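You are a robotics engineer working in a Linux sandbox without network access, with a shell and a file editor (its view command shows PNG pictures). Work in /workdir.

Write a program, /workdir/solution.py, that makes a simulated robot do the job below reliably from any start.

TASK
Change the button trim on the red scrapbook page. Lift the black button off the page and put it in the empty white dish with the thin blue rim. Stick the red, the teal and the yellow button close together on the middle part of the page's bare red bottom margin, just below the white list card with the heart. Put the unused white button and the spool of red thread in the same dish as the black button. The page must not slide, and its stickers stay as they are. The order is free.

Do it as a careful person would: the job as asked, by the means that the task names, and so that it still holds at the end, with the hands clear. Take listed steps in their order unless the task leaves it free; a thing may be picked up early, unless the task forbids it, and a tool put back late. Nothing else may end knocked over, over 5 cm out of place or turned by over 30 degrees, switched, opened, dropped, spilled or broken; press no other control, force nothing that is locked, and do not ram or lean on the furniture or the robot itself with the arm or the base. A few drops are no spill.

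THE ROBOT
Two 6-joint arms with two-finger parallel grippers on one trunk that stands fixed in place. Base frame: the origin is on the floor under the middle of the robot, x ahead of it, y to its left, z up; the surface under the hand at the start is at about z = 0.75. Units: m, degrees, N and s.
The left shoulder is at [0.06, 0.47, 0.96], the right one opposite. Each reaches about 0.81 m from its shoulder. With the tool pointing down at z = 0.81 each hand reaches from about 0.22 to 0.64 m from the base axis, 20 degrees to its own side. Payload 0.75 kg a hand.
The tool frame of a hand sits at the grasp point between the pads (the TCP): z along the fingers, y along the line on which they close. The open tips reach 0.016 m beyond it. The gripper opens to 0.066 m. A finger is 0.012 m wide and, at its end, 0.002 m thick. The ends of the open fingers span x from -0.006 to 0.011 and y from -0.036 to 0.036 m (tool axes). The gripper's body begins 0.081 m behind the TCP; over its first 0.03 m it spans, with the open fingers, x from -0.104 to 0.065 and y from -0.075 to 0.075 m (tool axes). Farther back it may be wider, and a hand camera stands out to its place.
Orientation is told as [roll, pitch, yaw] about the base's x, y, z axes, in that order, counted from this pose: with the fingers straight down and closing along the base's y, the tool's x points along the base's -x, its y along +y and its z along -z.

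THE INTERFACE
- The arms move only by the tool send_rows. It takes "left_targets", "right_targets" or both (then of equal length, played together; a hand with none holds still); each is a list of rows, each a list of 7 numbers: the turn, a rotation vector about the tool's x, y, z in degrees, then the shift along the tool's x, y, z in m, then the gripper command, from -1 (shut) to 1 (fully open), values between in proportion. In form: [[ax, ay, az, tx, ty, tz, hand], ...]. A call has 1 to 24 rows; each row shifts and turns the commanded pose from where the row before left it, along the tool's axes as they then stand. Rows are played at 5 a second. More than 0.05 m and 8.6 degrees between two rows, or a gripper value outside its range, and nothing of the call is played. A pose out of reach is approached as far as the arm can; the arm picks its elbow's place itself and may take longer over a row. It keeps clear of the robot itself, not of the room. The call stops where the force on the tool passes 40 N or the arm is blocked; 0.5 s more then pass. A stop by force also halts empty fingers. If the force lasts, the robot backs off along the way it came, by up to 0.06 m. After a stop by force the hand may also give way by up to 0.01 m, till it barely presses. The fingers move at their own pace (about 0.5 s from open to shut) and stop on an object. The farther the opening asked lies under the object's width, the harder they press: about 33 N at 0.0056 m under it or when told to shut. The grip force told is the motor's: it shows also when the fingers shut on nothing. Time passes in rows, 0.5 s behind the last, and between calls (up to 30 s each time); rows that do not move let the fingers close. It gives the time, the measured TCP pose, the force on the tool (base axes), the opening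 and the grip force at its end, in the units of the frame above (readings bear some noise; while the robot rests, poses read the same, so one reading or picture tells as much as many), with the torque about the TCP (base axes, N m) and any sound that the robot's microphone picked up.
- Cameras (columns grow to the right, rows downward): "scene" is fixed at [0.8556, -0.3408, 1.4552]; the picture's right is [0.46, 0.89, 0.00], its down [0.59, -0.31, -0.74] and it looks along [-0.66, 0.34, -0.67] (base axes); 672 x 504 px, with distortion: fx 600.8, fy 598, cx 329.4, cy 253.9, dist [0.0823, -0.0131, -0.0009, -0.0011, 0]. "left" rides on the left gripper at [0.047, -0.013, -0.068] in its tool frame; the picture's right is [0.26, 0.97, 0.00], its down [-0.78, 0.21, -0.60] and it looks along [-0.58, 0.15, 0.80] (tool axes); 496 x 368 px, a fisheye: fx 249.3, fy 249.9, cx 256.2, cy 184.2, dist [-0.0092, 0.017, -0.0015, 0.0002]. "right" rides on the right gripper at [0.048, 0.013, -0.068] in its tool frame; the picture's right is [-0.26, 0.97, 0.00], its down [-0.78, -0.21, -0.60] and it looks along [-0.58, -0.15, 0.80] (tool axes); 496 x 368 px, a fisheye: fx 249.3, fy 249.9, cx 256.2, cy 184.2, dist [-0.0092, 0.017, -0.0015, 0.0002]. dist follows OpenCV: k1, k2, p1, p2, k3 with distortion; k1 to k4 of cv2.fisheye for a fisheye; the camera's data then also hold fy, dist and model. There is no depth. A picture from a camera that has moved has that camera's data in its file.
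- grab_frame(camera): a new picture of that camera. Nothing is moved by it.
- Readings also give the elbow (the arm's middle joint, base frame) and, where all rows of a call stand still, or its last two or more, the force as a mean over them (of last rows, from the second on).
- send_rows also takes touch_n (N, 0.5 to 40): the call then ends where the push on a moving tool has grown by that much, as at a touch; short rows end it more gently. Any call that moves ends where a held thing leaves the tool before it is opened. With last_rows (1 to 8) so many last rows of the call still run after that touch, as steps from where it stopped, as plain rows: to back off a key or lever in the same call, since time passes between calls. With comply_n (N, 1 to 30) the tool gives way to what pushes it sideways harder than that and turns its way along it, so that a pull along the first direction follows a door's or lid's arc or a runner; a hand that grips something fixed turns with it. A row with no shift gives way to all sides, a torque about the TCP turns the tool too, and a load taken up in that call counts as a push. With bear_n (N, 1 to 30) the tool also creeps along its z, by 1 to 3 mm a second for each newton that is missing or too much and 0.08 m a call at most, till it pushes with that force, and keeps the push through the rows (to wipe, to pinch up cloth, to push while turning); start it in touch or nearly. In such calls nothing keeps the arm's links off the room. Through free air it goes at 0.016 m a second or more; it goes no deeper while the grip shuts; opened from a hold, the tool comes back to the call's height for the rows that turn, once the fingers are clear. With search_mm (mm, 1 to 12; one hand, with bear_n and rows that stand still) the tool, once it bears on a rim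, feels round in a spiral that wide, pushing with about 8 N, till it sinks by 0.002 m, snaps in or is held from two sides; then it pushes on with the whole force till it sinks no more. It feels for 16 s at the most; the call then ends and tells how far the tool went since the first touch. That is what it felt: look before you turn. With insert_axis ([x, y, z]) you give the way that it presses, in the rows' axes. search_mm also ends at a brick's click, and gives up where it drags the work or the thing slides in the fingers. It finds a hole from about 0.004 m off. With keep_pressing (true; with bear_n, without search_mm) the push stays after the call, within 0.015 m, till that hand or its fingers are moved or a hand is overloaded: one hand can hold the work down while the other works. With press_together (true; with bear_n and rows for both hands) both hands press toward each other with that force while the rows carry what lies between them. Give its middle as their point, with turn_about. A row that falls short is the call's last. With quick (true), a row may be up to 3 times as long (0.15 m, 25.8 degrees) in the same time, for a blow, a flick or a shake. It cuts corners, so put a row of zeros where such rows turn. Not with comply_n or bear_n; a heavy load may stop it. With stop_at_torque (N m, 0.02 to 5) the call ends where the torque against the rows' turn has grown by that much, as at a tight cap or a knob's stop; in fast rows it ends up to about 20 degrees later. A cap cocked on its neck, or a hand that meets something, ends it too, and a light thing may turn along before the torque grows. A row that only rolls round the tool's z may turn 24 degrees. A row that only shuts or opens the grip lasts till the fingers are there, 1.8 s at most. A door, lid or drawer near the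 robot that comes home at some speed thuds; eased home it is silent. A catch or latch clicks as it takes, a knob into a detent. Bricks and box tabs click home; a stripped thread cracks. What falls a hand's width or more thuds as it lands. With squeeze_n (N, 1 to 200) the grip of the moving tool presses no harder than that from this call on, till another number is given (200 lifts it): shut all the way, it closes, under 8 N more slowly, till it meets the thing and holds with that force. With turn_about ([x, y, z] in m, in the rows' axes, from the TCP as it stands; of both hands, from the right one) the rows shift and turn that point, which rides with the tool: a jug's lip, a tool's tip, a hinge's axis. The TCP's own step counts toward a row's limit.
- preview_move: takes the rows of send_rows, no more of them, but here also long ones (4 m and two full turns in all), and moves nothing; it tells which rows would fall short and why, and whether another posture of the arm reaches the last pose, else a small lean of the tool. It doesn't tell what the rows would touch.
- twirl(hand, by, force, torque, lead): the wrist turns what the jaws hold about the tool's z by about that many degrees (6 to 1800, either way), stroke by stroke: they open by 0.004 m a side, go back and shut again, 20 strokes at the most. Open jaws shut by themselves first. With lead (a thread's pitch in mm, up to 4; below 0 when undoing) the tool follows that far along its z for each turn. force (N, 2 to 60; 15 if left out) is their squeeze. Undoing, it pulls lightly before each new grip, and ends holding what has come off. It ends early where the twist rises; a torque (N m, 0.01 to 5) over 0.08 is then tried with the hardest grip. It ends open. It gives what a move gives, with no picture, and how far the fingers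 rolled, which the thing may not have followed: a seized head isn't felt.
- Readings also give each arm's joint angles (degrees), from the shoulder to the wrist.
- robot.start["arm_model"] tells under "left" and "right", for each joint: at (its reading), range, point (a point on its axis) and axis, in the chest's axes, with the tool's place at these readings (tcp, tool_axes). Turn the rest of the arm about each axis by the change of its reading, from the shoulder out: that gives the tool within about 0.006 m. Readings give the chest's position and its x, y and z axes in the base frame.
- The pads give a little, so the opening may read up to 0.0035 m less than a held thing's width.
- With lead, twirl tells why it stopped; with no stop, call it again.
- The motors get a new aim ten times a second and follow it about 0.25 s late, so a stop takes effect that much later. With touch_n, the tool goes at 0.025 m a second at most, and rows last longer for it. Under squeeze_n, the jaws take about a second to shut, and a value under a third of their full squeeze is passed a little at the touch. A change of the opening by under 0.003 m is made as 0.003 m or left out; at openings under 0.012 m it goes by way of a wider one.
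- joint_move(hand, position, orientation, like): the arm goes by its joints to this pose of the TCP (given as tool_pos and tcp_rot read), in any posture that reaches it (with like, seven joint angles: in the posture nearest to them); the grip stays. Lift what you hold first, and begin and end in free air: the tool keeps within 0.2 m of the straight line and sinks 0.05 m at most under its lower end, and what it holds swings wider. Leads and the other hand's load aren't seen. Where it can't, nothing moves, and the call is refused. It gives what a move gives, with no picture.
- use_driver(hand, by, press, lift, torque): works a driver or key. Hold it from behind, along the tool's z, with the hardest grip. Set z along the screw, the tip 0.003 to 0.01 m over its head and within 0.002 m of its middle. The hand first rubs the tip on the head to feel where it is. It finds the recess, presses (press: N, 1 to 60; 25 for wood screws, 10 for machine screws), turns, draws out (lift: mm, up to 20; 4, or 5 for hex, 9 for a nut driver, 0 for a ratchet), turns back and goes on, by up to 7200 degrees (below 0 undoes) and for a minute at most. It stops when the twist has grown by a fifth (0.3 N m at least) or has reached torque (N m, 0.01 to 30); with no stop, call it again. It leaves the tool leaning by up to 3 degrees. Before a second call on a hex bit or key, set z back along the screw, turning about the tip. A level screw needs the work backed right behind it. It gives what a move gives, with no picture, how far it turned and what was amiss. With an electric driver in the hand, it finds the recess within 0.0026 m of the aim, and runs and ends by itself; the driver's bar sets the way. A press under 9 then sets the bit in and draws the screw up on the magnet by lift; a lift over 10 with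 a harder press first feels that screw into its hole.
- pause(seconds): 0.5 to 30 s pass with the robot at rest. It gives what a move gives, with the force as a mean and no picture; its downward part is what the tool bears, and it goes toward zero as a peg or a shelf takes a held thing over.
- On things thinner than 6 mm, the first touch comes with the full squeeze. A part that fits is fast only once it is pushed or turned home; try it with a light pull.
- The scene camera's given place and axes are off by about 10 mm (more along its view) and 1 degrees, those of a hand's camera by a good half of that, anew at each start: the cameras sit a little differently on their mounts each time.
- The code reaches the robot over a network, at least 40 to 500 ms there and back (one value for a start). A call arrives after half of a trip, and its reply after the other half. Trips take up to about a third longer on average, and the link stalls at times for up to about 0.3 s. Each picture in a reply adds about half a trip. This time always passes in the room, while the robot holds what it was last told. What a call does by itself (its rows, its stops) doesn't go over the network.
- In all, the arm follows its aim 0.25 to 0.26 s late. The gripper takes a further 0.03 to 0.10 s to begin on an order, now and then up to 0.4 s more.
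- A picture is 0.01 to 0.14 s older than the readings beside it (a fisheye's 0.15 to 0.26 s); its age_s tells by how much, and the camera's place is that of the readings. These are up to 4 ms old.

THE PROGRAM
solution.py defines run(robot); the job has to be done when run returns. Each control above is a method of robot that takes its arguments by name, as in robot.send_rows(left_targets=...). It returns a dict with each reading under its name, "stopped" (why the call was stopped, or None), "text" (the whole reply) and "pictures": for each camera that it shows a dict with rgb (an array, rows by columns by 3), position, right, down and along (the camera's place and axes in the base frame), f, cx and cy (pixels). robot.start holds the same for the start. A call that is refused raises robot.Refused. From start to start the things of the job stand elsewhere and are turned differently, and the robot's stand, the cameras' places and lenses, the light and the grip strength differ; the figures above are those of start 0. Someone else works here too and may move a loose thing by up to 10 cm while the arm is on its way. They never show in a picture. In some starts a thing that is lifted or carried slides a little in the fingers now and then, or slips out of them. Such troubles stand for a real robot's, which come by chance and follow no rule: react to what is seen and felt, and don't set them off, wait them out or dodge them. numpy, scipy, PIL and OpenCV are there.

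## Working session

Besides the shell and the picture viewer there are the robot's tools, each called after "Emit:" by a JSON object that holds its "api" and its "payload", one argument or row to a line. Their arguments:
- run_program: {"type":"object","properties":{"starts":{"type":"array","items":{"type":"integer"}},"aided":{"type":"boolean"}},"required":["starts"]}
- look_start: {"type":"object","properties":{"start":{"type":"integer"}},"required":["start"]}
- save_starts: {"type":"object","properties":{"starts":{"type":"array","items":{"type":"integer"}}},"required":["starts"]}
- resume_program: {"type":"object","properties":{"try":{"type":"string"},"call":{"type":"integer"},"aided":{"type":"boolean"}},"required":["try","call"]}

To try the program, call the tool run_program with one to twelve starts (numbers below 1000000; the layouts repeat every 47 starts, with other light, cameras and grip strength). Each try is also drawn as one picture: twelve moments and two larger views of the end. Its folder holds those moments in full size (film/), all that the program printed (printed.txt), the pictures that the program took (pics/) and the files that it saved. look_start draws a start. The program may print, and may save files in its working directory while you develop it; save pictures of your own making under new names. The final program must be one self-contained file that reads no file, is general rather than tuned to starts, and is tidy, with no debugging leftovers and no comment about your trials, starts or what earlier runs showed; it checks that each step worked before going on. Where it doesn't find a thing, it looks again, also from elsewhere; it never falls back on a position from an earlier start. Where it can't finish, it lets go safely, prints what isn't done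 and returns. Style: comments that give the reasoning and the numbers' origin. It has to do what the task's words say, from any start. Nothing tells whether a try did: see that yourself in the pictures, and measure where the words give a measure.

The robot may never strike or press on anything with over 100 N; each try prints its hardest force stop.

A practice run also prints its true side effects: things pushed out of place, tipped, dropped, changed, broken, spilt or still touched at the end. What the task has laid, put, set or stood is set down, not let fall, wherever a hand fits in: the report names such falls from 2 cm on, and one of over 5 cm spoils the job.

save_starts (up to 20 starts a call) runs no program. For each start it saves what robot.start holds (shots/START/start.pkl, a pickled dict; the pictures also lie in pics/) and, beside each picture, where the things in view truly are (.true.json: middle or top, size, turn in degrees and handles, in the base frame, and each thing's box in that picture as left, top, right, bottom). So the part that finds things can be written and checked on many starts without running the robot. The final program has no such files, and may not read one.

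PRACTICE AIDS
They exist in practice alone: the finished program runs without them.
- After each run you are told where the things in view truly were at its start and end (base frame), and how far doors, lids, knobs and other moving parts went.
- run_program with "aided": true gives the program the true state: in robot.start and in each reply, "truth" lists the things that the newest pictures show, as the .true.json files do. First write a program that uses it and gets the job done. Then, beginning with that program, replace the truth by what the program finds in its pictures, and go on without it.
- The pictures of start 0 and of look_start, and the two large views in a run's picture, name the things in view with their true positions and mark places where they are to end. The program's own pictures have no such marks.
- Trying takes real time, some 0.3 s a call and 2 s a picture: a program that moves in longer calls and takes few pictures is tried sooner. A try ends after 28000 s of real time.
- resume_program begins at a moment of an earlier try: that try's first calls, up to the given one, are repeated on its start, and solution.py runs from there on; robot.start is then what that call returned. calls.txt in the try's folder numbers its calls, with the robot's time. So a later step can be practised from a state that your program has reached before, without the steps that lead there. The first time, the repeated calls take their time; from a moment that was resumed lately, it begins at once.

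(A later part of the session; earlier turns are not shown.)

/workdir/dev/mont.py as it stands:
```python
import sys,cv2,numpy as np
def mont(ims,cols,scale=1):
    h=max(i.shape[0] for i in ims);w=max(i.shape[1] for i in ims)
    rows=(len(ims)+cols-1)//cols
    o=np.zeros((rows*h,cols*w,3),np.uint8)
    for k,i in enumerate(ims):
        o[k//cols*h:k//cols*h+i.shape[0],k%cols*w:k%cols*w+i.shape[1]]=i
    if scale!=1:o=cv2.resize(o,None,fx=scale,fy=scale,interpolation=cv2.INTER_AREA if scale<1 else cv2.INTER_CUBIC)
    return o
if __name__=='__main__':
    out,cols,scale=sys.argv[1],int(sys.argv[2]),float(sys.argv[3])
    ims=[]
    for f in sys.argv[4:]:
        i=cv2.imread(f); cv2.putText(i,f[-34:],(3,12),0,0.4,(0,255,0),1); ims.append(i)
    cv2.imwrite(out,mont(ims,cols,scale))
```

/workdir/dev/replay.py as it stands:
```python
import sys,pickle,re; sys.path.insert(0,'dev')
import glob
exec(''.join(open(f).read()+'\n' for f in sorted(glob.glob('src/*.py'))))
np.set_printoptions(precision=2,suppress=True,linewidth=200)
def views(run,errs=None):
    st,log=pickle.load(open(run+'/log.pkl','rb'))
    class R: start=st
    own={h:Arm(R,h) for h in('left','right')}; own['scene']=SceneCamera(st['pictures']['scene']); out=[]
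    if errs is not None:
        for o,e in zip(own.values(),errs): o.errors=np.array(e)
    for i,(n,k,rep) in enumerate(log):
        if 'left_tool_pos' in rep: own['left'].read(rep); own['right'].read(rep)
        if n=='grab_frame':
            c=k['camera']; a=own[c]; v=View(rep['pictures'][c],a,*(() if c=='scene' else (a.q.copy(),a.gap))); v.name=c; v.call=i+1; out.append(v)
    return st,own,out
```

```bash
cd /workdir && cat src/7_bench.py
```

```text
# ---------------------------------------------------------------- knowing the table

WHOLE_TABLE = (0.45, 0.0), np.array([0.28, 0.45])      # middle and half size of what the hands can reach
NEARBY = 0.12           # someone may move a thing by up to 0.1 m
SURE = 0.5              # a likeness above that of the scraps and the print
CARD = TABLE + 0.0016   # the top of the list card, on which the black button lies


class Bench:
    """The arms, the cameras and what they have seen on the table."""

    def __init__(self, robot):
        self.robot, self.page = robot, None
        self.arms = [Arm(robot, side) for side in ("left", "right")]
        self.active, self.first_views = self.arms[0], []
        self.scene = SceneCamera(robot.start["pictures"]["scene"])
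        self.dish, self.spool = Dish("dish", 0.11, 0.024), Spool("spool", 0.028, 0.043, waist=0.024)
        self.black, self.white = Button("black button", 0.023, (0, 0), dark=True), Button("white button", 0.03, (0, 0))
        self.red, self.teal = Button("red button", 0.025, (0.98, 0.08)), Button("teal button", 0.023, (-0.49, 0.05))
        self.yellow = Button("yellow button", 0.028, (0.25, -0.89))
        # The spool comes before the red button, whose search must leave out the red thread.
        self.things = [self.dish, self.spool, self.black, self.white, self.red, self.teal, self.yellow]

    def around(self, *but):
        """The things that a hand has to keep clear of."""
        return [thing for thing in self.things if thing.xy is not None and thing not in but]

    def overview(self):
        return View(self.robot.grab_frame(camera="scene")["pictures"]["scene"], self.scene)

    def travel(self, arm, tip, axes):
        """Take the tips to a point: an empty hand above the spool's height, a load no higher than it must go."""
        load = arm.load
        cruise, hanging = (TABLE + 0.04, load.GRIP_HEIGHT) if load else (TABLE + 0.075, 0.0)
        if self.spool.xy is None:
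            cruise += 0.04
        for tries_left in (2, 1, 0):
            try:
                return arm.follow(route(arm, arm.joints(tip, axes), self.around(load), cruise, hanging))
            except Halt:        # mostly the joints' friction, which the robot takes for a force
                if not tries_left:
                    raise

    def park(self, arm):
        """Beside the shoulder, out of the other arm's way and of the scene camera's view."""
        tip = np.array([0.3, 0.42 * arm.outward, 1.0])
        if np.linalg.norm(arm.tip - tip) > 0.05:
            arm.opening = FULL_GAP
            self.travel(arm, tip, leaning(-70 * arm.outward, 10))

    def use(self, arm):
        """Make this the arm that works, with the other out of its way."""
        self.park(self.arms[arm is self.arms[0]])
        self.active = arm
        return arm

    def nearest(self, thing):
        return self.active if thing.xy is None else min(self.arms, key=lambda arm: apart(thing.xy, arm.chain.shoulder))

    def look_from(self, arm, xy, back, aside, z, turned, tilt):
        """A picture of xy, taken from nearer the shoulder and to one side, with the hand turned inward."""
        radial = bearing(xy - arm.chain.shoulder[:2])
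        while True:
            tip = at(xy - back * unit(radial) + aside * arm.outward * unit(radial + 90), z)
            axes = leaning(radial - turned * arm.outward, tilt)
            if arm.joints(tip, axes)[2] > 45:
                break
            back, tilt = back + 0.01, min(tilt + 1, 42)
        tip[2] += max(0.0, 0.02 - headroom(tip + hand_points(arm.opening) @ axes.T, self.around(arm.load), 0.02))
        self.travel(arm, tip, axes)
        return arm.look()

    def find_page(self):
        """A first place of the page: from the scene camera, else from the hands' cameras high over the table."""
        views = [self.overview()]
        for arm, aside in itertools.product(self.arms, (0.0, 0.25)):
            with contextlib.suppress(Trouble):
                self.page = Page(views)
                return views[0]
            views.append(self.look_from(self.use(arm), np.array([0.6, aside * arm.outward]), 0.15, 0, 1.05, 20, 35))
        self.page = Page(views)
        return views[0]

    def calibrate(self):
        """Show each hand's camera the page in postures like those of the work, and fit. Returns the views."""
        for arm in self.arms:
            self.park(arm)
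        calibration, views = Calibration([*self.arms, self.scene]), [self.find_page()]
        calibration.add(views[0], self.page)
        margin = self.page.world((0, -0.1))
        for arm in sorted(self.arms, key=lambda arm: -apart(margin, arm.chain.shoulder)):
            own = [self.use(arm).look()]
            # Heights, sides, turns and tilts differ, so that each joint's offset shows in its own way.
            for stand in ((0.22, -0.05, 1.0, 30, 20), (0.12, 0.1, 0.93, 50, 25), (0.08, 0.08, 0.85, 20, 32),
                          (0.08, -0.03, 0.85, 45, 32), (0.12, -0.08, 0.92, 20, 30)):
                with contextlib.suppress(Halt):
                    own.append(self.look_from(arm, margin, *stand))
            calibration.fingers[arm] = find_fingers(own)
            for view in own:
                view.place()
                view.valid = view.usable_pixels()
                calibration.add(view, self.page)
            if calibration.links(arm) < 2:
                raise Trouble(f"the {arm.side} camera's pictures of the page do not match")
            views += own
        calibration.solve()
        self.page = Page(views)
        if self.page.refine(views) < SURE:
            raise Trouble("the page's margin is not to be made out")
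        return views

    def in_dish(self, xy):
        return xy is not None and self.dish.xy is not None and apart(xy, self.dish.xy) < self.dish.radius - 0.01

    def floor_at(self, xy):
        if self.in_dish(xy):
            return self.dish.surface(apart(xy, self.dish.xy))
        if self.page.covers(xy):
            return PAPER if self.page.bare(self.page.local(xy), 0.002) > 0.5 else CARD
        return TABLE

    def note(self, thing, xy, seen):
        """Record where a thing is; the dish takes its contents along."""
        if thing is self.dish:
            for other in self.around(thing):
                if self.in_dish(other.xy):
                    other.xy = other.xy + xy - thing.xy
        else:
            thing.floor = self.floor_at(xy)
        thing.xy, thing.seen = xy, seen

    def likeliest(self, thing, views, middle, half):
        """The place in a patch of these views that looks like the thing, or None."""
        twins = [self.spool.xy] if thing is self.red and self.spool.xy is not None else []
        xy, likeness = thing.locate(views, middle, half, self.page, twins)
        return xy if likeness > SURE else None

    def spot(self, thing, views, middle, half):
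        """Look for a thing in a patch of these views and note its place; tells whether it was there."""
        xy = self.likeliest(thing, views, middle, half)
        if xy is not None:
            self.note(thing, xy, seen=True)
        return xy is not None

    def confirm(self, thing, view, half):
        """Like spot, for one close view about the thing's last place: here its holes have to show, too."""
        if thing.xy is None:
            return False
        if thing is self.dish:
            return self.spot(thing, [view], thing.xy, half)
        # Its colour may not tell (red on red, white on white); then the holes do, unless they are another's.
        alone = all(apart(other.xy, thing.xy) > 0.018 for other in self.around(thing, self.dish))
        for guess in (self.likeliest(thing, [view], thing.xy, half), thing.xy if alone else None):
            xy = None if guess is None else thing.centre(view, guess, self.floor_at(guess) + thing.height, least=0.45)
            if xy is not None:
                self.note(thing, xy, seen=True)
                return True
        return False

    def clutter(self, spots, half):
        """How uneven the table looks about each spot, as a range of log brightness, in the view where it is least."""
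        points, ranges = at(spots[:, None] + Grid((0, 0), half, 0.003).xy.reshape(-1, 2), TABLE), []
        for view in self.first_views:
            rgb, shown = view.colours(points)
            ranges.append(np.where(shown.all(1), np.ptp(np.log(rgb + 8), axis=1).max(-1), np.inf))
        return np.min(ranges, 0)

    def watch(self, arm):
        """A new picture from this hand; it also tells whether the tall things still stand where they did."""
        view = arm.look()
        for thing in self.around(arm.load):
            if thing in (self.dish, self.spool) and apart(thing.xy, arm.tip) < 0.25:
                self.spot(thing, [view], thing.xy, NEARBY)
        return view

    def search(self, thing, arm):
        """Look for a thing anew: about its last place, then all over the table. Returns the latest views."""
        stands = []
        if thing.xy is not None:
            stands = [(arm, thing.xy, *stand) for stand in ((0.0, 0.0, 0.07, 40), (0.05, 0.0, 0.13, 10), (-0.03, -0.04, 0.1, 70))]
        if not arm.load:
            stands += [(looker, np.array([x, y * looker.outward]), 0.06, 0.0, 0.13, 40) for looker in self.arms
                       for x, y in ((0.36, 0.28), (0.52, 0.28), (0.66, 0.08), (0.5, 0.05), (0.34, 0.05))]
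        views = []
        for looker, xy, back, aside, height, turned in stands:
            if not looker.load:
                looker.opening = FULL_GAP
            with contextlib.suppress(Halt):
                views = views[-2:] + [self.look_from(self.use(looker), xy, back, aside, TABLE + height, turned, 34)]
                if self.confirm(thing, views[-1], NEARBY) or self.spot(thing, views + [self.overview()], *WHOLE_TABLE):
                    return views
        raise Unseen(f"the {thing.name} is not to be seen")

    def survey(self):
        self.first_views = self.calibrate()
        self.black.floor = CARD
        for thing in self.things:
            self.spot(thing, self.first_views, *WHOLE_TABLE)
        # The tall things have to be known before a hand goes low.
        for thing in (self.dish, self.spool):
            if not thing.seen:
                with contextlib.suppress(Unseen):
                    self.search(thing, self.active)
```

```bash
cd /workdir && cat src/8_job.py
```

```text
# ---------------------------------------------------------------- the job

# The row in the page's frame: its middle is under the list card and midway across the bare margin
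# (v -0.153 to -0.105); the buttons have 4 mm between them.
ROW_MIDDLE, ROW_GAP = np.array([-0.014, -0.129]), 0.004
RELAY_COST = 4.0        # handing a thing over by way of the table, in the units of strain()
HOPELESS = 30           # the cost of a stance that touches something


class Job(Bench):

    def __init__(self, robot):
        super().__init__(robot)
        self.row = {self.yellow: 0, self.red: -1, self.teal: 1}     # on which side of the row's middle
        # In the dish the buttons lie side by side at the foot of the far wall, which leaves the bottom to the spool.
        self.dish_spots = {self.black: (0.02, 0.0155), self.white: (0.017, -0.0145), self.spool: (0.0, 0.0)}
        # The row comes first, as pressing it tells the fingertips' true height, which the black button needs.
        # The spool, which could be knocked over in the dish, comes last.
        self.order = [*self.row, *self.dish_spots]
        self.pressed, self.mishaps = set(), []

    # ---- planning

    def home(self, thing):
        """Where the thing is to go, by what is known now."""
        if thing in self.row:
            u, v = ROW_MIDDLE
            if thing is not self.yellow and self.is_home(self.yellow):
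                u = self.page.local(self.yellow.xy)[0]
            return self.page.world((u + self.row[thing] * (self.yellow.radius + ROW_GAP + thing.radius), v))
        if self.dish.xy is None:
            raise Trouble("the dish is not to be seen")
        # The spool has to stand on the flat bottom; a button may lie 7 mm up the wall.
        reach, spare = (Dish.FLAT - 0.002, 0.006) if thing is self.spool else (Dish.FLAT + 0.007, 0.002)
        spots = np.vstack([part * (reach - thing.radius) * unit(np.arange(0, 360, 10)) for part in (0.3, 0.7, 1.0)])
        room = np.full(len(spots), thing.radius + spare)
        for other in self.around(thing, self.dish):
            room = np.minimum(room, apart(spots, other.xy - self.dish.xy) - other.radius)
        return self.dish.xy + spots[np.argmax(room - 0.01 * apart(spots, self.dish_spots[thing]))]

    def is_home(self, thing):
        if not thing.seen:
            return False
        if thing not in self.row:
            return self.in_dish(thing.xy)
        # 8 mm off, the widest button still lies wholly on the margin.
        return (abs(self.page.local(thing.xy) - self.page.local(self.home(thing))) < 0.008).all()

    def is_done(self, thing):
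        return self.is_home(thing) and (thing in self.pressed or thing not in self.row)

    def stance(self, arm, thing, xy, tilt):
        def dislike(heading):
            # The twine leaves the fingers room beside the black button only within 25 degrees of this heading.
            on_card = thing is self.black and self.page.covers(xy)
            cost = on_card * (max(abs(wrap(heading - self.page.yaw - 110)) - 25, 0) / 5) ** 2
            return cost + sum(2 * ramp(abs(wrap(heading - failed)), 30, 0)
                              for who, where, failed in self.mishaps if who is arm and apart(where, xy) < 0.025)

        tip = at(xy, self.release_height(thing, xy) + thing.GRIP_HEIGHT + thing.RELEASE * self.in_dish(xy))
        return best_stance(arm, tip, 2 * (thing.radius + thing.ROOM), self.around(thing), tilt, dislike)

    def release_height(self, thing, xy):
        """The lowest that its underside can go at xy: in the dish its edge meets the wall."""
        return self.dish.surface(apart(xy, self.dish.xy) + thing.radius) if self.in_dish(xy) else self.floor_at(xy)

    def leg(self, arm, thing, start, end):
        """Cost and tilt of one carry. The tilt is kept throughout, so that the thing stays level."""
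        return min((self.stance(arm, thing, start, tilt).cost + self.stance(arm, thing, end, tilt).cost, tilt) for tilt in TILTS)

    def free_spots(self, thing):
        """Bare places on the table in front of the robot, those nearest to both shoulders first."""
        spots = Grid((0.4, 0.0), np.array([0.12, 0.15]), 0.03).xy.reshape(-1, 2)
        room = np.min([apart(spots, other.xy) - other.radius for other in self.around()], 0)
        spots = spots[(room > 0.05) & ~self.page.covers(spots, 0.035)]
        reach = np.max([apart(spots, arm.chain.shoulder) for arm in self.arms], 0) + 0.02 / (spots[:, 0] - PLATFORM_FRONT)
        return spots[np.argsort(reach + ramp(self.clutter(spots, thing.radius + 0.015), 0.25, 0.8))]

    def plan(self, thing):
        """The arm and tilt for the next carry, and a place on the table if the other arm has to take over."""
        home = self.home(thing)
        options = [(*self.leg(arm, thing, thing.xy, home), arm, None) for arm in self.arms]
        if min(option[0] for option in options) > RELAY_COST:
            for spot, (first, second) in itertools.product(self.free_spots(thing)[:4], (self.arms, self.arms[::-1])):
                cost, tilt = self.leg(first, thing, thing.xy, spot)
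                options.append((cost + self.leg(second, thing, spot, home)[0] + RELAY_COST, tilt, first, spot))
        cost, tilt, arm, spot = min(options, key=lambda option: option[0])
        if cost > HOPELESS:
            raise Trouble(f"no hand has room to reach the {thing.name} and its place")
        return arm, tilt, spot

    # ---- handling

    def approach(self, arm, thing, tilt):
        """Bring the open hand over the thing and see that it is still there. Returns the heading."""
        expected, heading = thing.xy, self.stance(arm, thing, thing.xy, tilt).heading
        self.use(arm).opening = 2 * (thing.radius + thing.ROOM)
        self.travel(arm, at(expected, thing.top + 0.03), leaning(heading, tilt))
        if not self.confirm(thing, self.watch(arm), NEARBY):
            thing.decoys.append(expected)
            raise Trouble(f"the {thing.name} is not where it seemed to be")
        if apart(thing.xy, expected) > 0.02:
            raise Trouble(f"the {thing.name} has been moved")
        return heading

    def grip_point(self, arm, thing, heading):
        """A new, close look at the thing: where the fingertips are to take it."""
        xy = thing.centre(arm.look(), thing.xy, thing.top)
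        if xy is None:
            raise Trouble(f"the {thing.name} does not show between the fingers")
        thing.xy = xy
        # On the page, go by this hand's presses: under their load the tips read 1.5 mm lower than at a touch.
        extra = 0.0017 + np.median(arm.touches or -0.0004) if self.page.covers(xy) else 0.0
        return at(xy + thing.GRIP_AHEAD * unit(heading), thing.floor + thing.GRIP_HEIGHT + extra)

    def take(self, arm, thing, tilt):
        """Pick the thing up. Returns the middle of its underside from the fingertips, in the tool's axes."""
        heading = self.approach(arm, thing, tilt)
        axes = leaning(heading, tilt)
        for leeway in (0.0, 0.0, 0.0003, 0.0006, 0.001):
            above = at(thing.xy + thing.GRIP_AHEAD * unit(heading), thing.floor + thing.GRIP_HEIGHT + 0.014)
            arm.follow([arm.joints(above, axes)], step=0.006)
            goal = self.grip_point(arm, thing, heading)
            arm.aim(goal, 0.0008)
            arm.sink(goal[2])
            miss = arm.tip - self.grip_point(arm, thing, heading)
            # Fingers that shut while they touch the page would drag it; too high, they miss a button's edge.
            lowest, highest = (-0.0017, 0.0006) if self.page.covers(thing.xy) else (-0.004, thing.GRIP_HEIGHT / 3)
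            if apart(miss, (0, 0)) < 0.0025 + leeway and lowest - leeway < miss[2] < highest + leeway:
                break
            arm.rise(0.025)
        else:
            raise Trouble(f"the fingers do not come down squarely beside the {thing.name}")
        arm.grip(0.0)
        arm.load, thing.seen = thing, False
        self.pressed.discard(thing)
        arm.check_load()
        tip, axes = arm.pose()
        hold = (at(thing.xy + axes[:2, 1] * ((tip[:2] - thing.xy) @ axes[:2, 1]), thing.floor) - tip) @ axes
        arm.rise(0.03)
        return hold

    def check_page(self, view):
        """Fit the page's place to a close view; if that fails, someone has moved it."""
        if self.page.refine([view]) < 0.6:
            views = [view, self.overview()]
            self.page = Page(views)
            if self.page.refine(views) < SURE:
                raise Trouble("the page's margin is not to be made out")

    def carry(self, arm, thing, tilt, spot):
        """Bring the load above its place, which may have been moved meanwhile. Returns the place and the axes."""
        searched = False
        for _ in range(4):
            xy = self.home(thing) if spot is None else spot
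            stance = self.stance(arm, thing, xy, tilt)
            if stance.cost > HOPELESS:
                break
            axes = leaning(stance.heading, tilt)
            self.travel(arm, at(xy, self.floor_at(xy) + thing.GRIP_HEIGHT + 0.032), axes)
            view = self.watch(arm)
            if spot is not None:
                return spot, axes
            if thing in self.row:
                self.check_page(view)
            elif not (self.confirm(self.dish, view, NEARBY) or searched):
                searched = bool(self.search(self.dish, arm))
                continue
            if apart(self.home(thing), xy) < 0.015:
                return self.home(thing), axes
        raise Trouble(f"the {arm.side} hand does not get to the {thing.name}'s place")

    def put(self, arm, thing, tilt, hold, spot):
        """Set the load down at its home, or at spot if one is given."""
        xy, axes = self.carry(arm, thing, tilt, spot)
        floor = self.release_height(thing, xy)
        arm.follow([arm.joints(at(xy, floor + 0.013) - axes @ hold, axes)], step=0.006)
        into_dish, dish_was, view = self.in_dish(xy), self.dish.xy, self.watch(arm)
        if into_dish and apart(self.dish.xy, dish_was) > 0.006:
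            raise Trouble("the dish has been moved")
        # The thing may have slid in the fingers on the way.
        tip, axes = arm.pose()
        underside = tip + axes @ hold
        seen = thing.centre(view, underside[:2], underside[2] + thing.height)
        goal = at(xy, floor + thing.RELEASE) - (at(underside if seen is None else seen, underside[2]) - tip)
        arm.aim(goal, 0.0008 if thing in self.row else 0.0015)
        arm.sink(goal[2])
        arm.load = None
        arm.grip(2 * (thing.radius + 0.7 * thing.ROOM))
        self.note(thing, xy, seen=False)
        arm.rise(thing.height + 0.025)
        if not self.confirm(thing, self.watch(arm), 0.04):
            raise Trouble(f"the {thing.name} does not show where it was set down")

    def move(self, thing):
        """One carry; if the thing's place cannot be got at in two tries, it goes back to where it was."""
        arm, tilt, spot = self.plan(thing)
        hold = self.take(arm, thing, tilt)
        for place in (spot, spot, thing.xy):
            try:
                return self.put(arm, thing, tilt, hold, place)
            except Trouble as trouble:
                if not arm.load:
                    raise
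                self.learn(trouble)
                arm.rise(0.02)
        raise Trouble(f"the {thing.name} has no place to go")

    def stick(self, thing):
        """Press a button down with the shut fingertips on its middle, so that they cannot touch the page."""
        _, tilt, arm = min(((*self.leg(arm, thing, thing.xy, thing.xy), arm) for arm in self.arms), key=lambda option: option[0])
        axes = leaning(self.approach(arm, thing, tilt), tilt)
        top, arm.opening = at(thing.xy, thing.top), 0.0
        arm.follow([arm.joints(top + 0.01 * UP, axes)], step=0.006)
        arm.aim(top, 0.002)
        held_up = arm.press(top[2])
        arm.rise(0.03)
        arm.grip(2 * (thing.radius + thing.ROOM))
        if abs(held_up) > 0.0035 or not self.confirm(thing, arm.look(), 0.04):
            raise Trouble(f"the press did not come down on the {thing.name}")
        self.pressed.add(thing)
        arm.touches.append(held_up)

    def learn(self, trouble):
        """Tell of a mishap, and shun the stance in which it came about."""
        print(trouble)
        tip, axes = self.active.pose()
        self.mishaps.append((self.active, tip, bearing(axes[:, 2])))

    def let_go(self, arm):
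        """Get the fingers out from between the things; what they still hold is set down on the spot."""
        thing, arm.load = arm.load, None
        with contextlib.suppress(Halt):
            if arm.opening == 0 and arm.gap > 0.003:
                arm.sink(self.floor_at(arm.tip[:2]) + (thing.GRIP_HEIGHT if thing else 0.01))
                arm.grip(min(arm.gap + 0.008, FULL_GAP))
            if thing:
                self.note(thing, arm.tip[:2], seen=False)
            if arm.tip[2] < TABLE + 0.07:
                arm.rise(0.05)

    def deliver(self, thing):
        """Bring one thing home, starting anew from wherever it is found after a mishap."""
        for _ in range(12):
            if self.is_done(thing):
                return
            try:
                if not thing.seen:
                    self.search(thing, self.active)
                elif self.is_home(thing):
                    self.stick(thing)
                else:
                    self.move(thing)
            except Unseen as trouble:
                print(trouble)
                return self.let_go(self.active)
            except Trouble as trouble:
                self.learn(trouble)
                self.let_go(self.active)
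                thing.seen = False

    def inspect(self):
        """A new look at everything, as something may have been moved since it was set down."""
        views = []
        for thing in self.things:
            if not any(self.confirm(thing, view, 0.02) for view in views):
                thing.seen = False
                with contextlib.suppress(Trouble):
                    views = self.search(thing, self.nearest(thing))

    def work(self):
        try:
            self.survey()
            for _ in range(3):
                for thing in self.order:
                    self.deliver(thing)
                self.inspect()
                if all(map(self.is_done, self.order)):
                    break
        except Trouble as trouble:
            print(trouble)
        for arm in self.arms:
            self.let_go(arm)
            with contextlib.suppress(Halt):
                self.park(arm)
        undone = [thing.name for thing in self.order if not self.is_done(thing)]
        print("Not done: " + ", ".join(undone) + "." if undone else "The job is done.")


def run(robot):
    Job(robot).work()
```

```bash
cd /workdir && cat dev/exp5.py dev/dbg.py dev/show.py && grep -n "SHOT" runs/018_start4/out.txt; ls runs | tail -20; cat dev/data.py
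```

```text
def retry(j,t,f):
    for i in range(4):
        try:
            a,tilt,_=j.plan(t); return a,tilt,f(a,t,tilt)
        except Trouble as e: print(e); j.let_go(j.active); j.search(t,j.active)
def topple(j,xy):
    a,tilt,_=retry(j,j.spool,j.take); h=bearing(xy-a.chain.shoulder[:2])+30
    j.travel(a,at(xy,0.81),leaning(h,tilt)); q=a.joints(at(xy,0.81),leaning(h,tilt+25)@turn(2,-60)); a.follow([q]); a.load=None; a.grip(0.066); a.rise(0.06)
    j.note(j.spool,np.array(xy),False); return a
def flip(j,t,xy):
    a,tilt,_=retry(j,t,j.take); h=bearing(xy-a.chain.shoulder[:2])-40*a.outward
    j.travel(a,at(xy,0.88),leaning(h,tilt)); q=a.joints(at(xy,0.88),leaning(h,85)@turn(2,180)); a.follow([q]); _p('q',q)
    a.follow([a.joints(at(xy,0.845),leaning(h,85)@turn(2,180))],step=0.01); j.overview()
    a.load=None; a.grip(0.06); a.rise(0.06); j.note(t,np.array(xy),False); return a
def shots(j,a,xy):
    a.opening=FULL_GAP
    for st in((0,0,TABLE+0.07,40),(0.05,0,TABLE+0.13,10),(-0.03,-0.04,TABLE+0.1,70),(0,0,TABLE+0.05,50)): j.look_from(a,np.array(xy),*st,34); _p('SHOT')
    j.overview(); _p('SHOT')
def run(robot):
    j=Job(robot); j.survey()
    for f,args,xy in((topple,(),np.array((0.36,-0.26))),(flip,(j.teal,),np.array((0.36,0.19)))):
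        try: f(j,*args,xy)
        except Trouble as e: print(e); j.active.load=None
        shots(j,j.active,xy)
    for a in j.arms: j.park(a)


# ---- development wrapper
import pickle as _pk, sys as _sys, json as _json, traceback as _tb, time as _time
np.set_printoptions(precision=2,suppress=True,linewidth=220)
class _Rec:
    def __init__(s,r): s._r=r; s.start=r.start; s.Refused=r.Refused; s.log=[]; s.t=0
    def __getattr__(s,n):
        def f(**k):
            rep=getattr(s._r,n)(**k); s.log.append((n,k,rep)); s.t=rep.get('time',s.t)
            if rep.get('stopped'): _p('   STOP',rep['stopped'])
            return rep
        return f
_R=[None]; _F=[None]
def _p(*a): _F[0].write('%4d %5.0f '%(len(_R[0].log),_R[0].t)+' '.join(str(x) for x in a)+'\n'); _F[0].flush()
def _mm(v): return None if v is None else np.round(np.asarray(v)*1e3,1)
def _wrap(cls,name,fmt):
    f=getattr(cls,name)
    def g(*a,**k):
        r=f(*a,**k); m=fmt(r,*a,**k)
        if m: _p(m)
        return r
    setattr(cls,name,g)
_wrap(Thing,'locate',lambda r,s,v,m,h,*a:'  locate %s %s %.2f n%d'%(s.name,_mm(r[0]),r[1],len(v)))
_wrap(Thing,'centre',lambda r,s,v,xy,z,**k:'  centre %s d%s %.2f'%(s.name,None if r is None else _mm(r-xy),s.last))
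_wrap(Page,'refine',lambda r,s,v:'  page %.2f %s %.1f'%(r,_mm(s.middle),s.yaw))
_wrap(Calibration,'solve',lambda r,s:'ERR '+_json.dumps([o.errors.round(3).tolist() for o in s.owners])+' links %s'%[s.links(o) for o in s.owners])
_wrap(Arm,'aim',lambda r,s,g,t:'  aim miss %.1f h %.1f q %s'%(r*1e3,(s.tip[2]-g[2])*1e3,s.q.round()))
_wrap(Arm,'sink',lambda r,s,z:'  sink %.1f tip %s'%((s.tip[2]-z)*1e3,_mm(s.tip)))
_wrap(Arm,'press',lambda r,s,z,*a,**k:'  press dz %.1f tip %s'%((s.tip[2]-z)*1e3,_mm(s.tip)))
_wrap(Arm,'grip',lambda r,s,o:'  grip %.1f -> %.1f tip %s'%(o*1e3,s.gap*1e3,_mm(s.tip)))
_wrap(Job,'plan',lambda r,s,t:'PLAN %s %s tilt %s relay %s'%(t.name,r[0].side,r[1],r[2]))
_wrap(Job,'take',lambda r,s,a,t,*x:'TOOK %s hold %s'%(t.name,_mm(r)))
_wrap(Job,'put',lambda r,s,a,t,*x:'PUT %s at %s uv %s dish %s'%(t.name,_mm(t.xy),_mm(s.page.local(t.xy)),_mm(t.xy-s.dish.xy)))
_wrap(Job,'stick',lambda r,s,t:'STUCK %s at %s uv %s'%(t.name,_mm(t.xy),_mm(s.page.local(t.xy))))
_print=print
def print(*a): _p('PRINT',*a); _print(*a)
_run=run
def run(robot):
    rec=_R[0]=_Rec(robot); _F[0]=open('out.txt','w')
    try: _run(rec)
    except BaseException: _p(_tb.format_exc()); raise
    finally:
        _p('END cpu %.0f'%_time.process_time()); _F[0].close(); _pk.dump((robot.start,rec.log),open('log.pkl','wb'))
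exec(open('dev/data.py').read())
from mont import mont
run=sys.argv[1]; st,own,vs,T=load(run); ims=[]
for c in sys.argv[3:]:
    v=[v for v in vs if v.call==int(c)][0]; im=np.uint8(v.rgb[...,::-1]).copy(); cv2.putText(im,c,(5,15),0,0.5,(0,255,0),1); ims.append(im)
cv2.imwrite('pics/show.png',mont(ims,int(sys.argv[2])))
21:  45   106 SHOT
22:  47   110 SHOT
23:  49   114 SHOT
24:  51   116 SHOT
25:  52   116 SHOT
42:  88   179 SHOT
43:  90   183 SHOT
44:  92   186 SHOT
45:  94   188 SHOT
46:  95   188 SHOT
009_start5
010_start0
011_start1
011_start13
012_start1
013_start1
013_start13
013_start2
014_start0
014_start19
014_start29
014_start3
014_start4
014_start5
014_start8
014_start9
015_start1
016_start4
017_start4
018_start4
exec(open('/workdir/dev/replay.py').read())
from truth import *
import json
def load(run):
    errs=json.loads([l for l in open(run+'/out.txt') if 'ERR ' in l][0].split('ERR ')[1].split(']]')[0]+']]')
    st,own,vs=views(run,errs); T,_=truth(int(run.split('start')[1])); return st,own,vs,T
RUNS=['runs/008_start2']+['runs/009_start%d'%s for s in(5,13,19,24,29)]
```

```bash
cd /workdir && cat runs/018_start4/out.txt | cut -c1-200; cat dev/replay.py; python3 dev/show.py runs/018_start4 3 45 47 49 51 88 90 92 94 52
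```

```text
  28    52 ERR [[2.366, 0.654, 0.736, -5.37, -1.551, 4.811, 8.368, -3.011, -5.901, -0.335, -0.587, -0.206], [-1.158, 0.04, -0.275, 4.145, -2.286, -0.728, 0.874, 2.013, -1.185, -0.461, -0.282, -0.586],
  28    52   page 0.90 [655.3 -14.6] 265.6
  28    52   locate dish [343.  -1.] 0.84 n13
  28    52   locate spool [ 354. -280.] 0.96 n13
  28    52   locate black button [578.5  28.5] 0.58 n13
  28    52   locate white button [ 411. -215.] 0.60 n13
  28    52   locate red button [327.5 191.5] 0.55 n13
  28    52   locate teal button [436.5 204.5] 0.71 n13
  28    52   locate yellow button [ 420. -110.] 0.75 n13
  28    52 PLAN spool right tilt 32 relay None
  30    78   locate spool [ 352. -282.] 0.95 n1
  30    78   locate spool [ 352. -282.] 0.95 n1
  30    78   centre spool d[0.8 1. ] 0.82
  32    81   centre spool d[-0.4 -0.2] 0.93
  33    82   aim miss 0.7 h 16.2 q [ 20.  63. 123.  59.  29.  56.]
  36    89   sink -0.7 tip [ 351.8 -275.9  767.3]
  37    89   centre spool d[0.2 0. ] 0.91
  38    91   grip 0.0 -> 22.7 tip [ 351.6 -276.   767.3]
  39    93 TOOK spool hold [-12.5  -0.9  13. ]
  42   100   grip 66.0 -> 65.5 tip [ 360.3 -259.9  810.1]
  45   106 SHOT
  47   110 SHOT
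  49   114 SHOT
  51   116 SHOT
  52   116 SHOT
  52   116 PLAN teal button left tilt 35 relay None
  55   124   locate dish [344.   0.] 0.91 n1
  55   124   locate teal button [435. 203.] 0.95 n1
  55   124   centre teal button d[0.1 1.5] 0.81
  57   126   centre teal button d[-0.1  0.1] 0.74
  62   132   aim miss 1.5 h 6.5 q [-25.  46. 100. -56.  33. -71.]
  65   135   sink 0.1 tip [433.6 206.4 752.6]
  66   135   centre teal button d[ 0.1 -0.5] 0.75
  69   139   centre teal button d[-0.3  0.7] 0.77
  70   140   aim miss 0.7 h 17.6 q [-25.  47.  99. -56.  35. -72.]
  75   150   sink -0.1 tip [437.4 203.5 752.4]
  76   150   centre teal button d[ 0.3 -0.7] 0.71
  77   151   grip 0.0 -> 21.8 tip [437.6 203.3 752.6]
  78   154 TOOK teal button hold [-2.4  0.   1.6]
  81   164 q [ -16.03   47.39  122.37 -103.38   81.49  161.01]
  84   167   grip 60.0 -> 59.9 tip [360.7 190.2 846.4]
  88   179 SHOT
  90   183 SHOT
  92   186 SHOT
  94   188 SHOT
  95   188 SHOT
  96   192 END cpu 26
import sys,pickle,re; sys.path.insert(0,'dev')
import glob
exec(''.join(open(f).read()+'\n' for f in sorted(glob.glob('src/*.py'))))
np.set_printoptions(precision=2,suppress=True,linewidth=200)
def views(run,errs=None):
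    st,log=pickle.load(open(run+'/log.pkl','rb'))
    class R: start=st
    own={h:Arm(R,h) for h in('left','right')}; own['scene']=SceneCamera(st['pictures']['scene']); out=[]
    if errs is not None:
        for o,e in zip(own.values(),errs): o.errors=np.array(e)
    for i,(n,k,rep) in enumerate(log):
        if 'left_tool_pos' in rep: own['left'].read(rep); own['right'].read(rep)
        if n=='grab_frame':
            c=k['camera']; a=own[c]; v=View(rep['pictures'][c],a,*(() if c=='scene' else (a.q.copy(),a.gap))); v.name=c; v.call=i+1; out.append(v)
    return st,own,out
```

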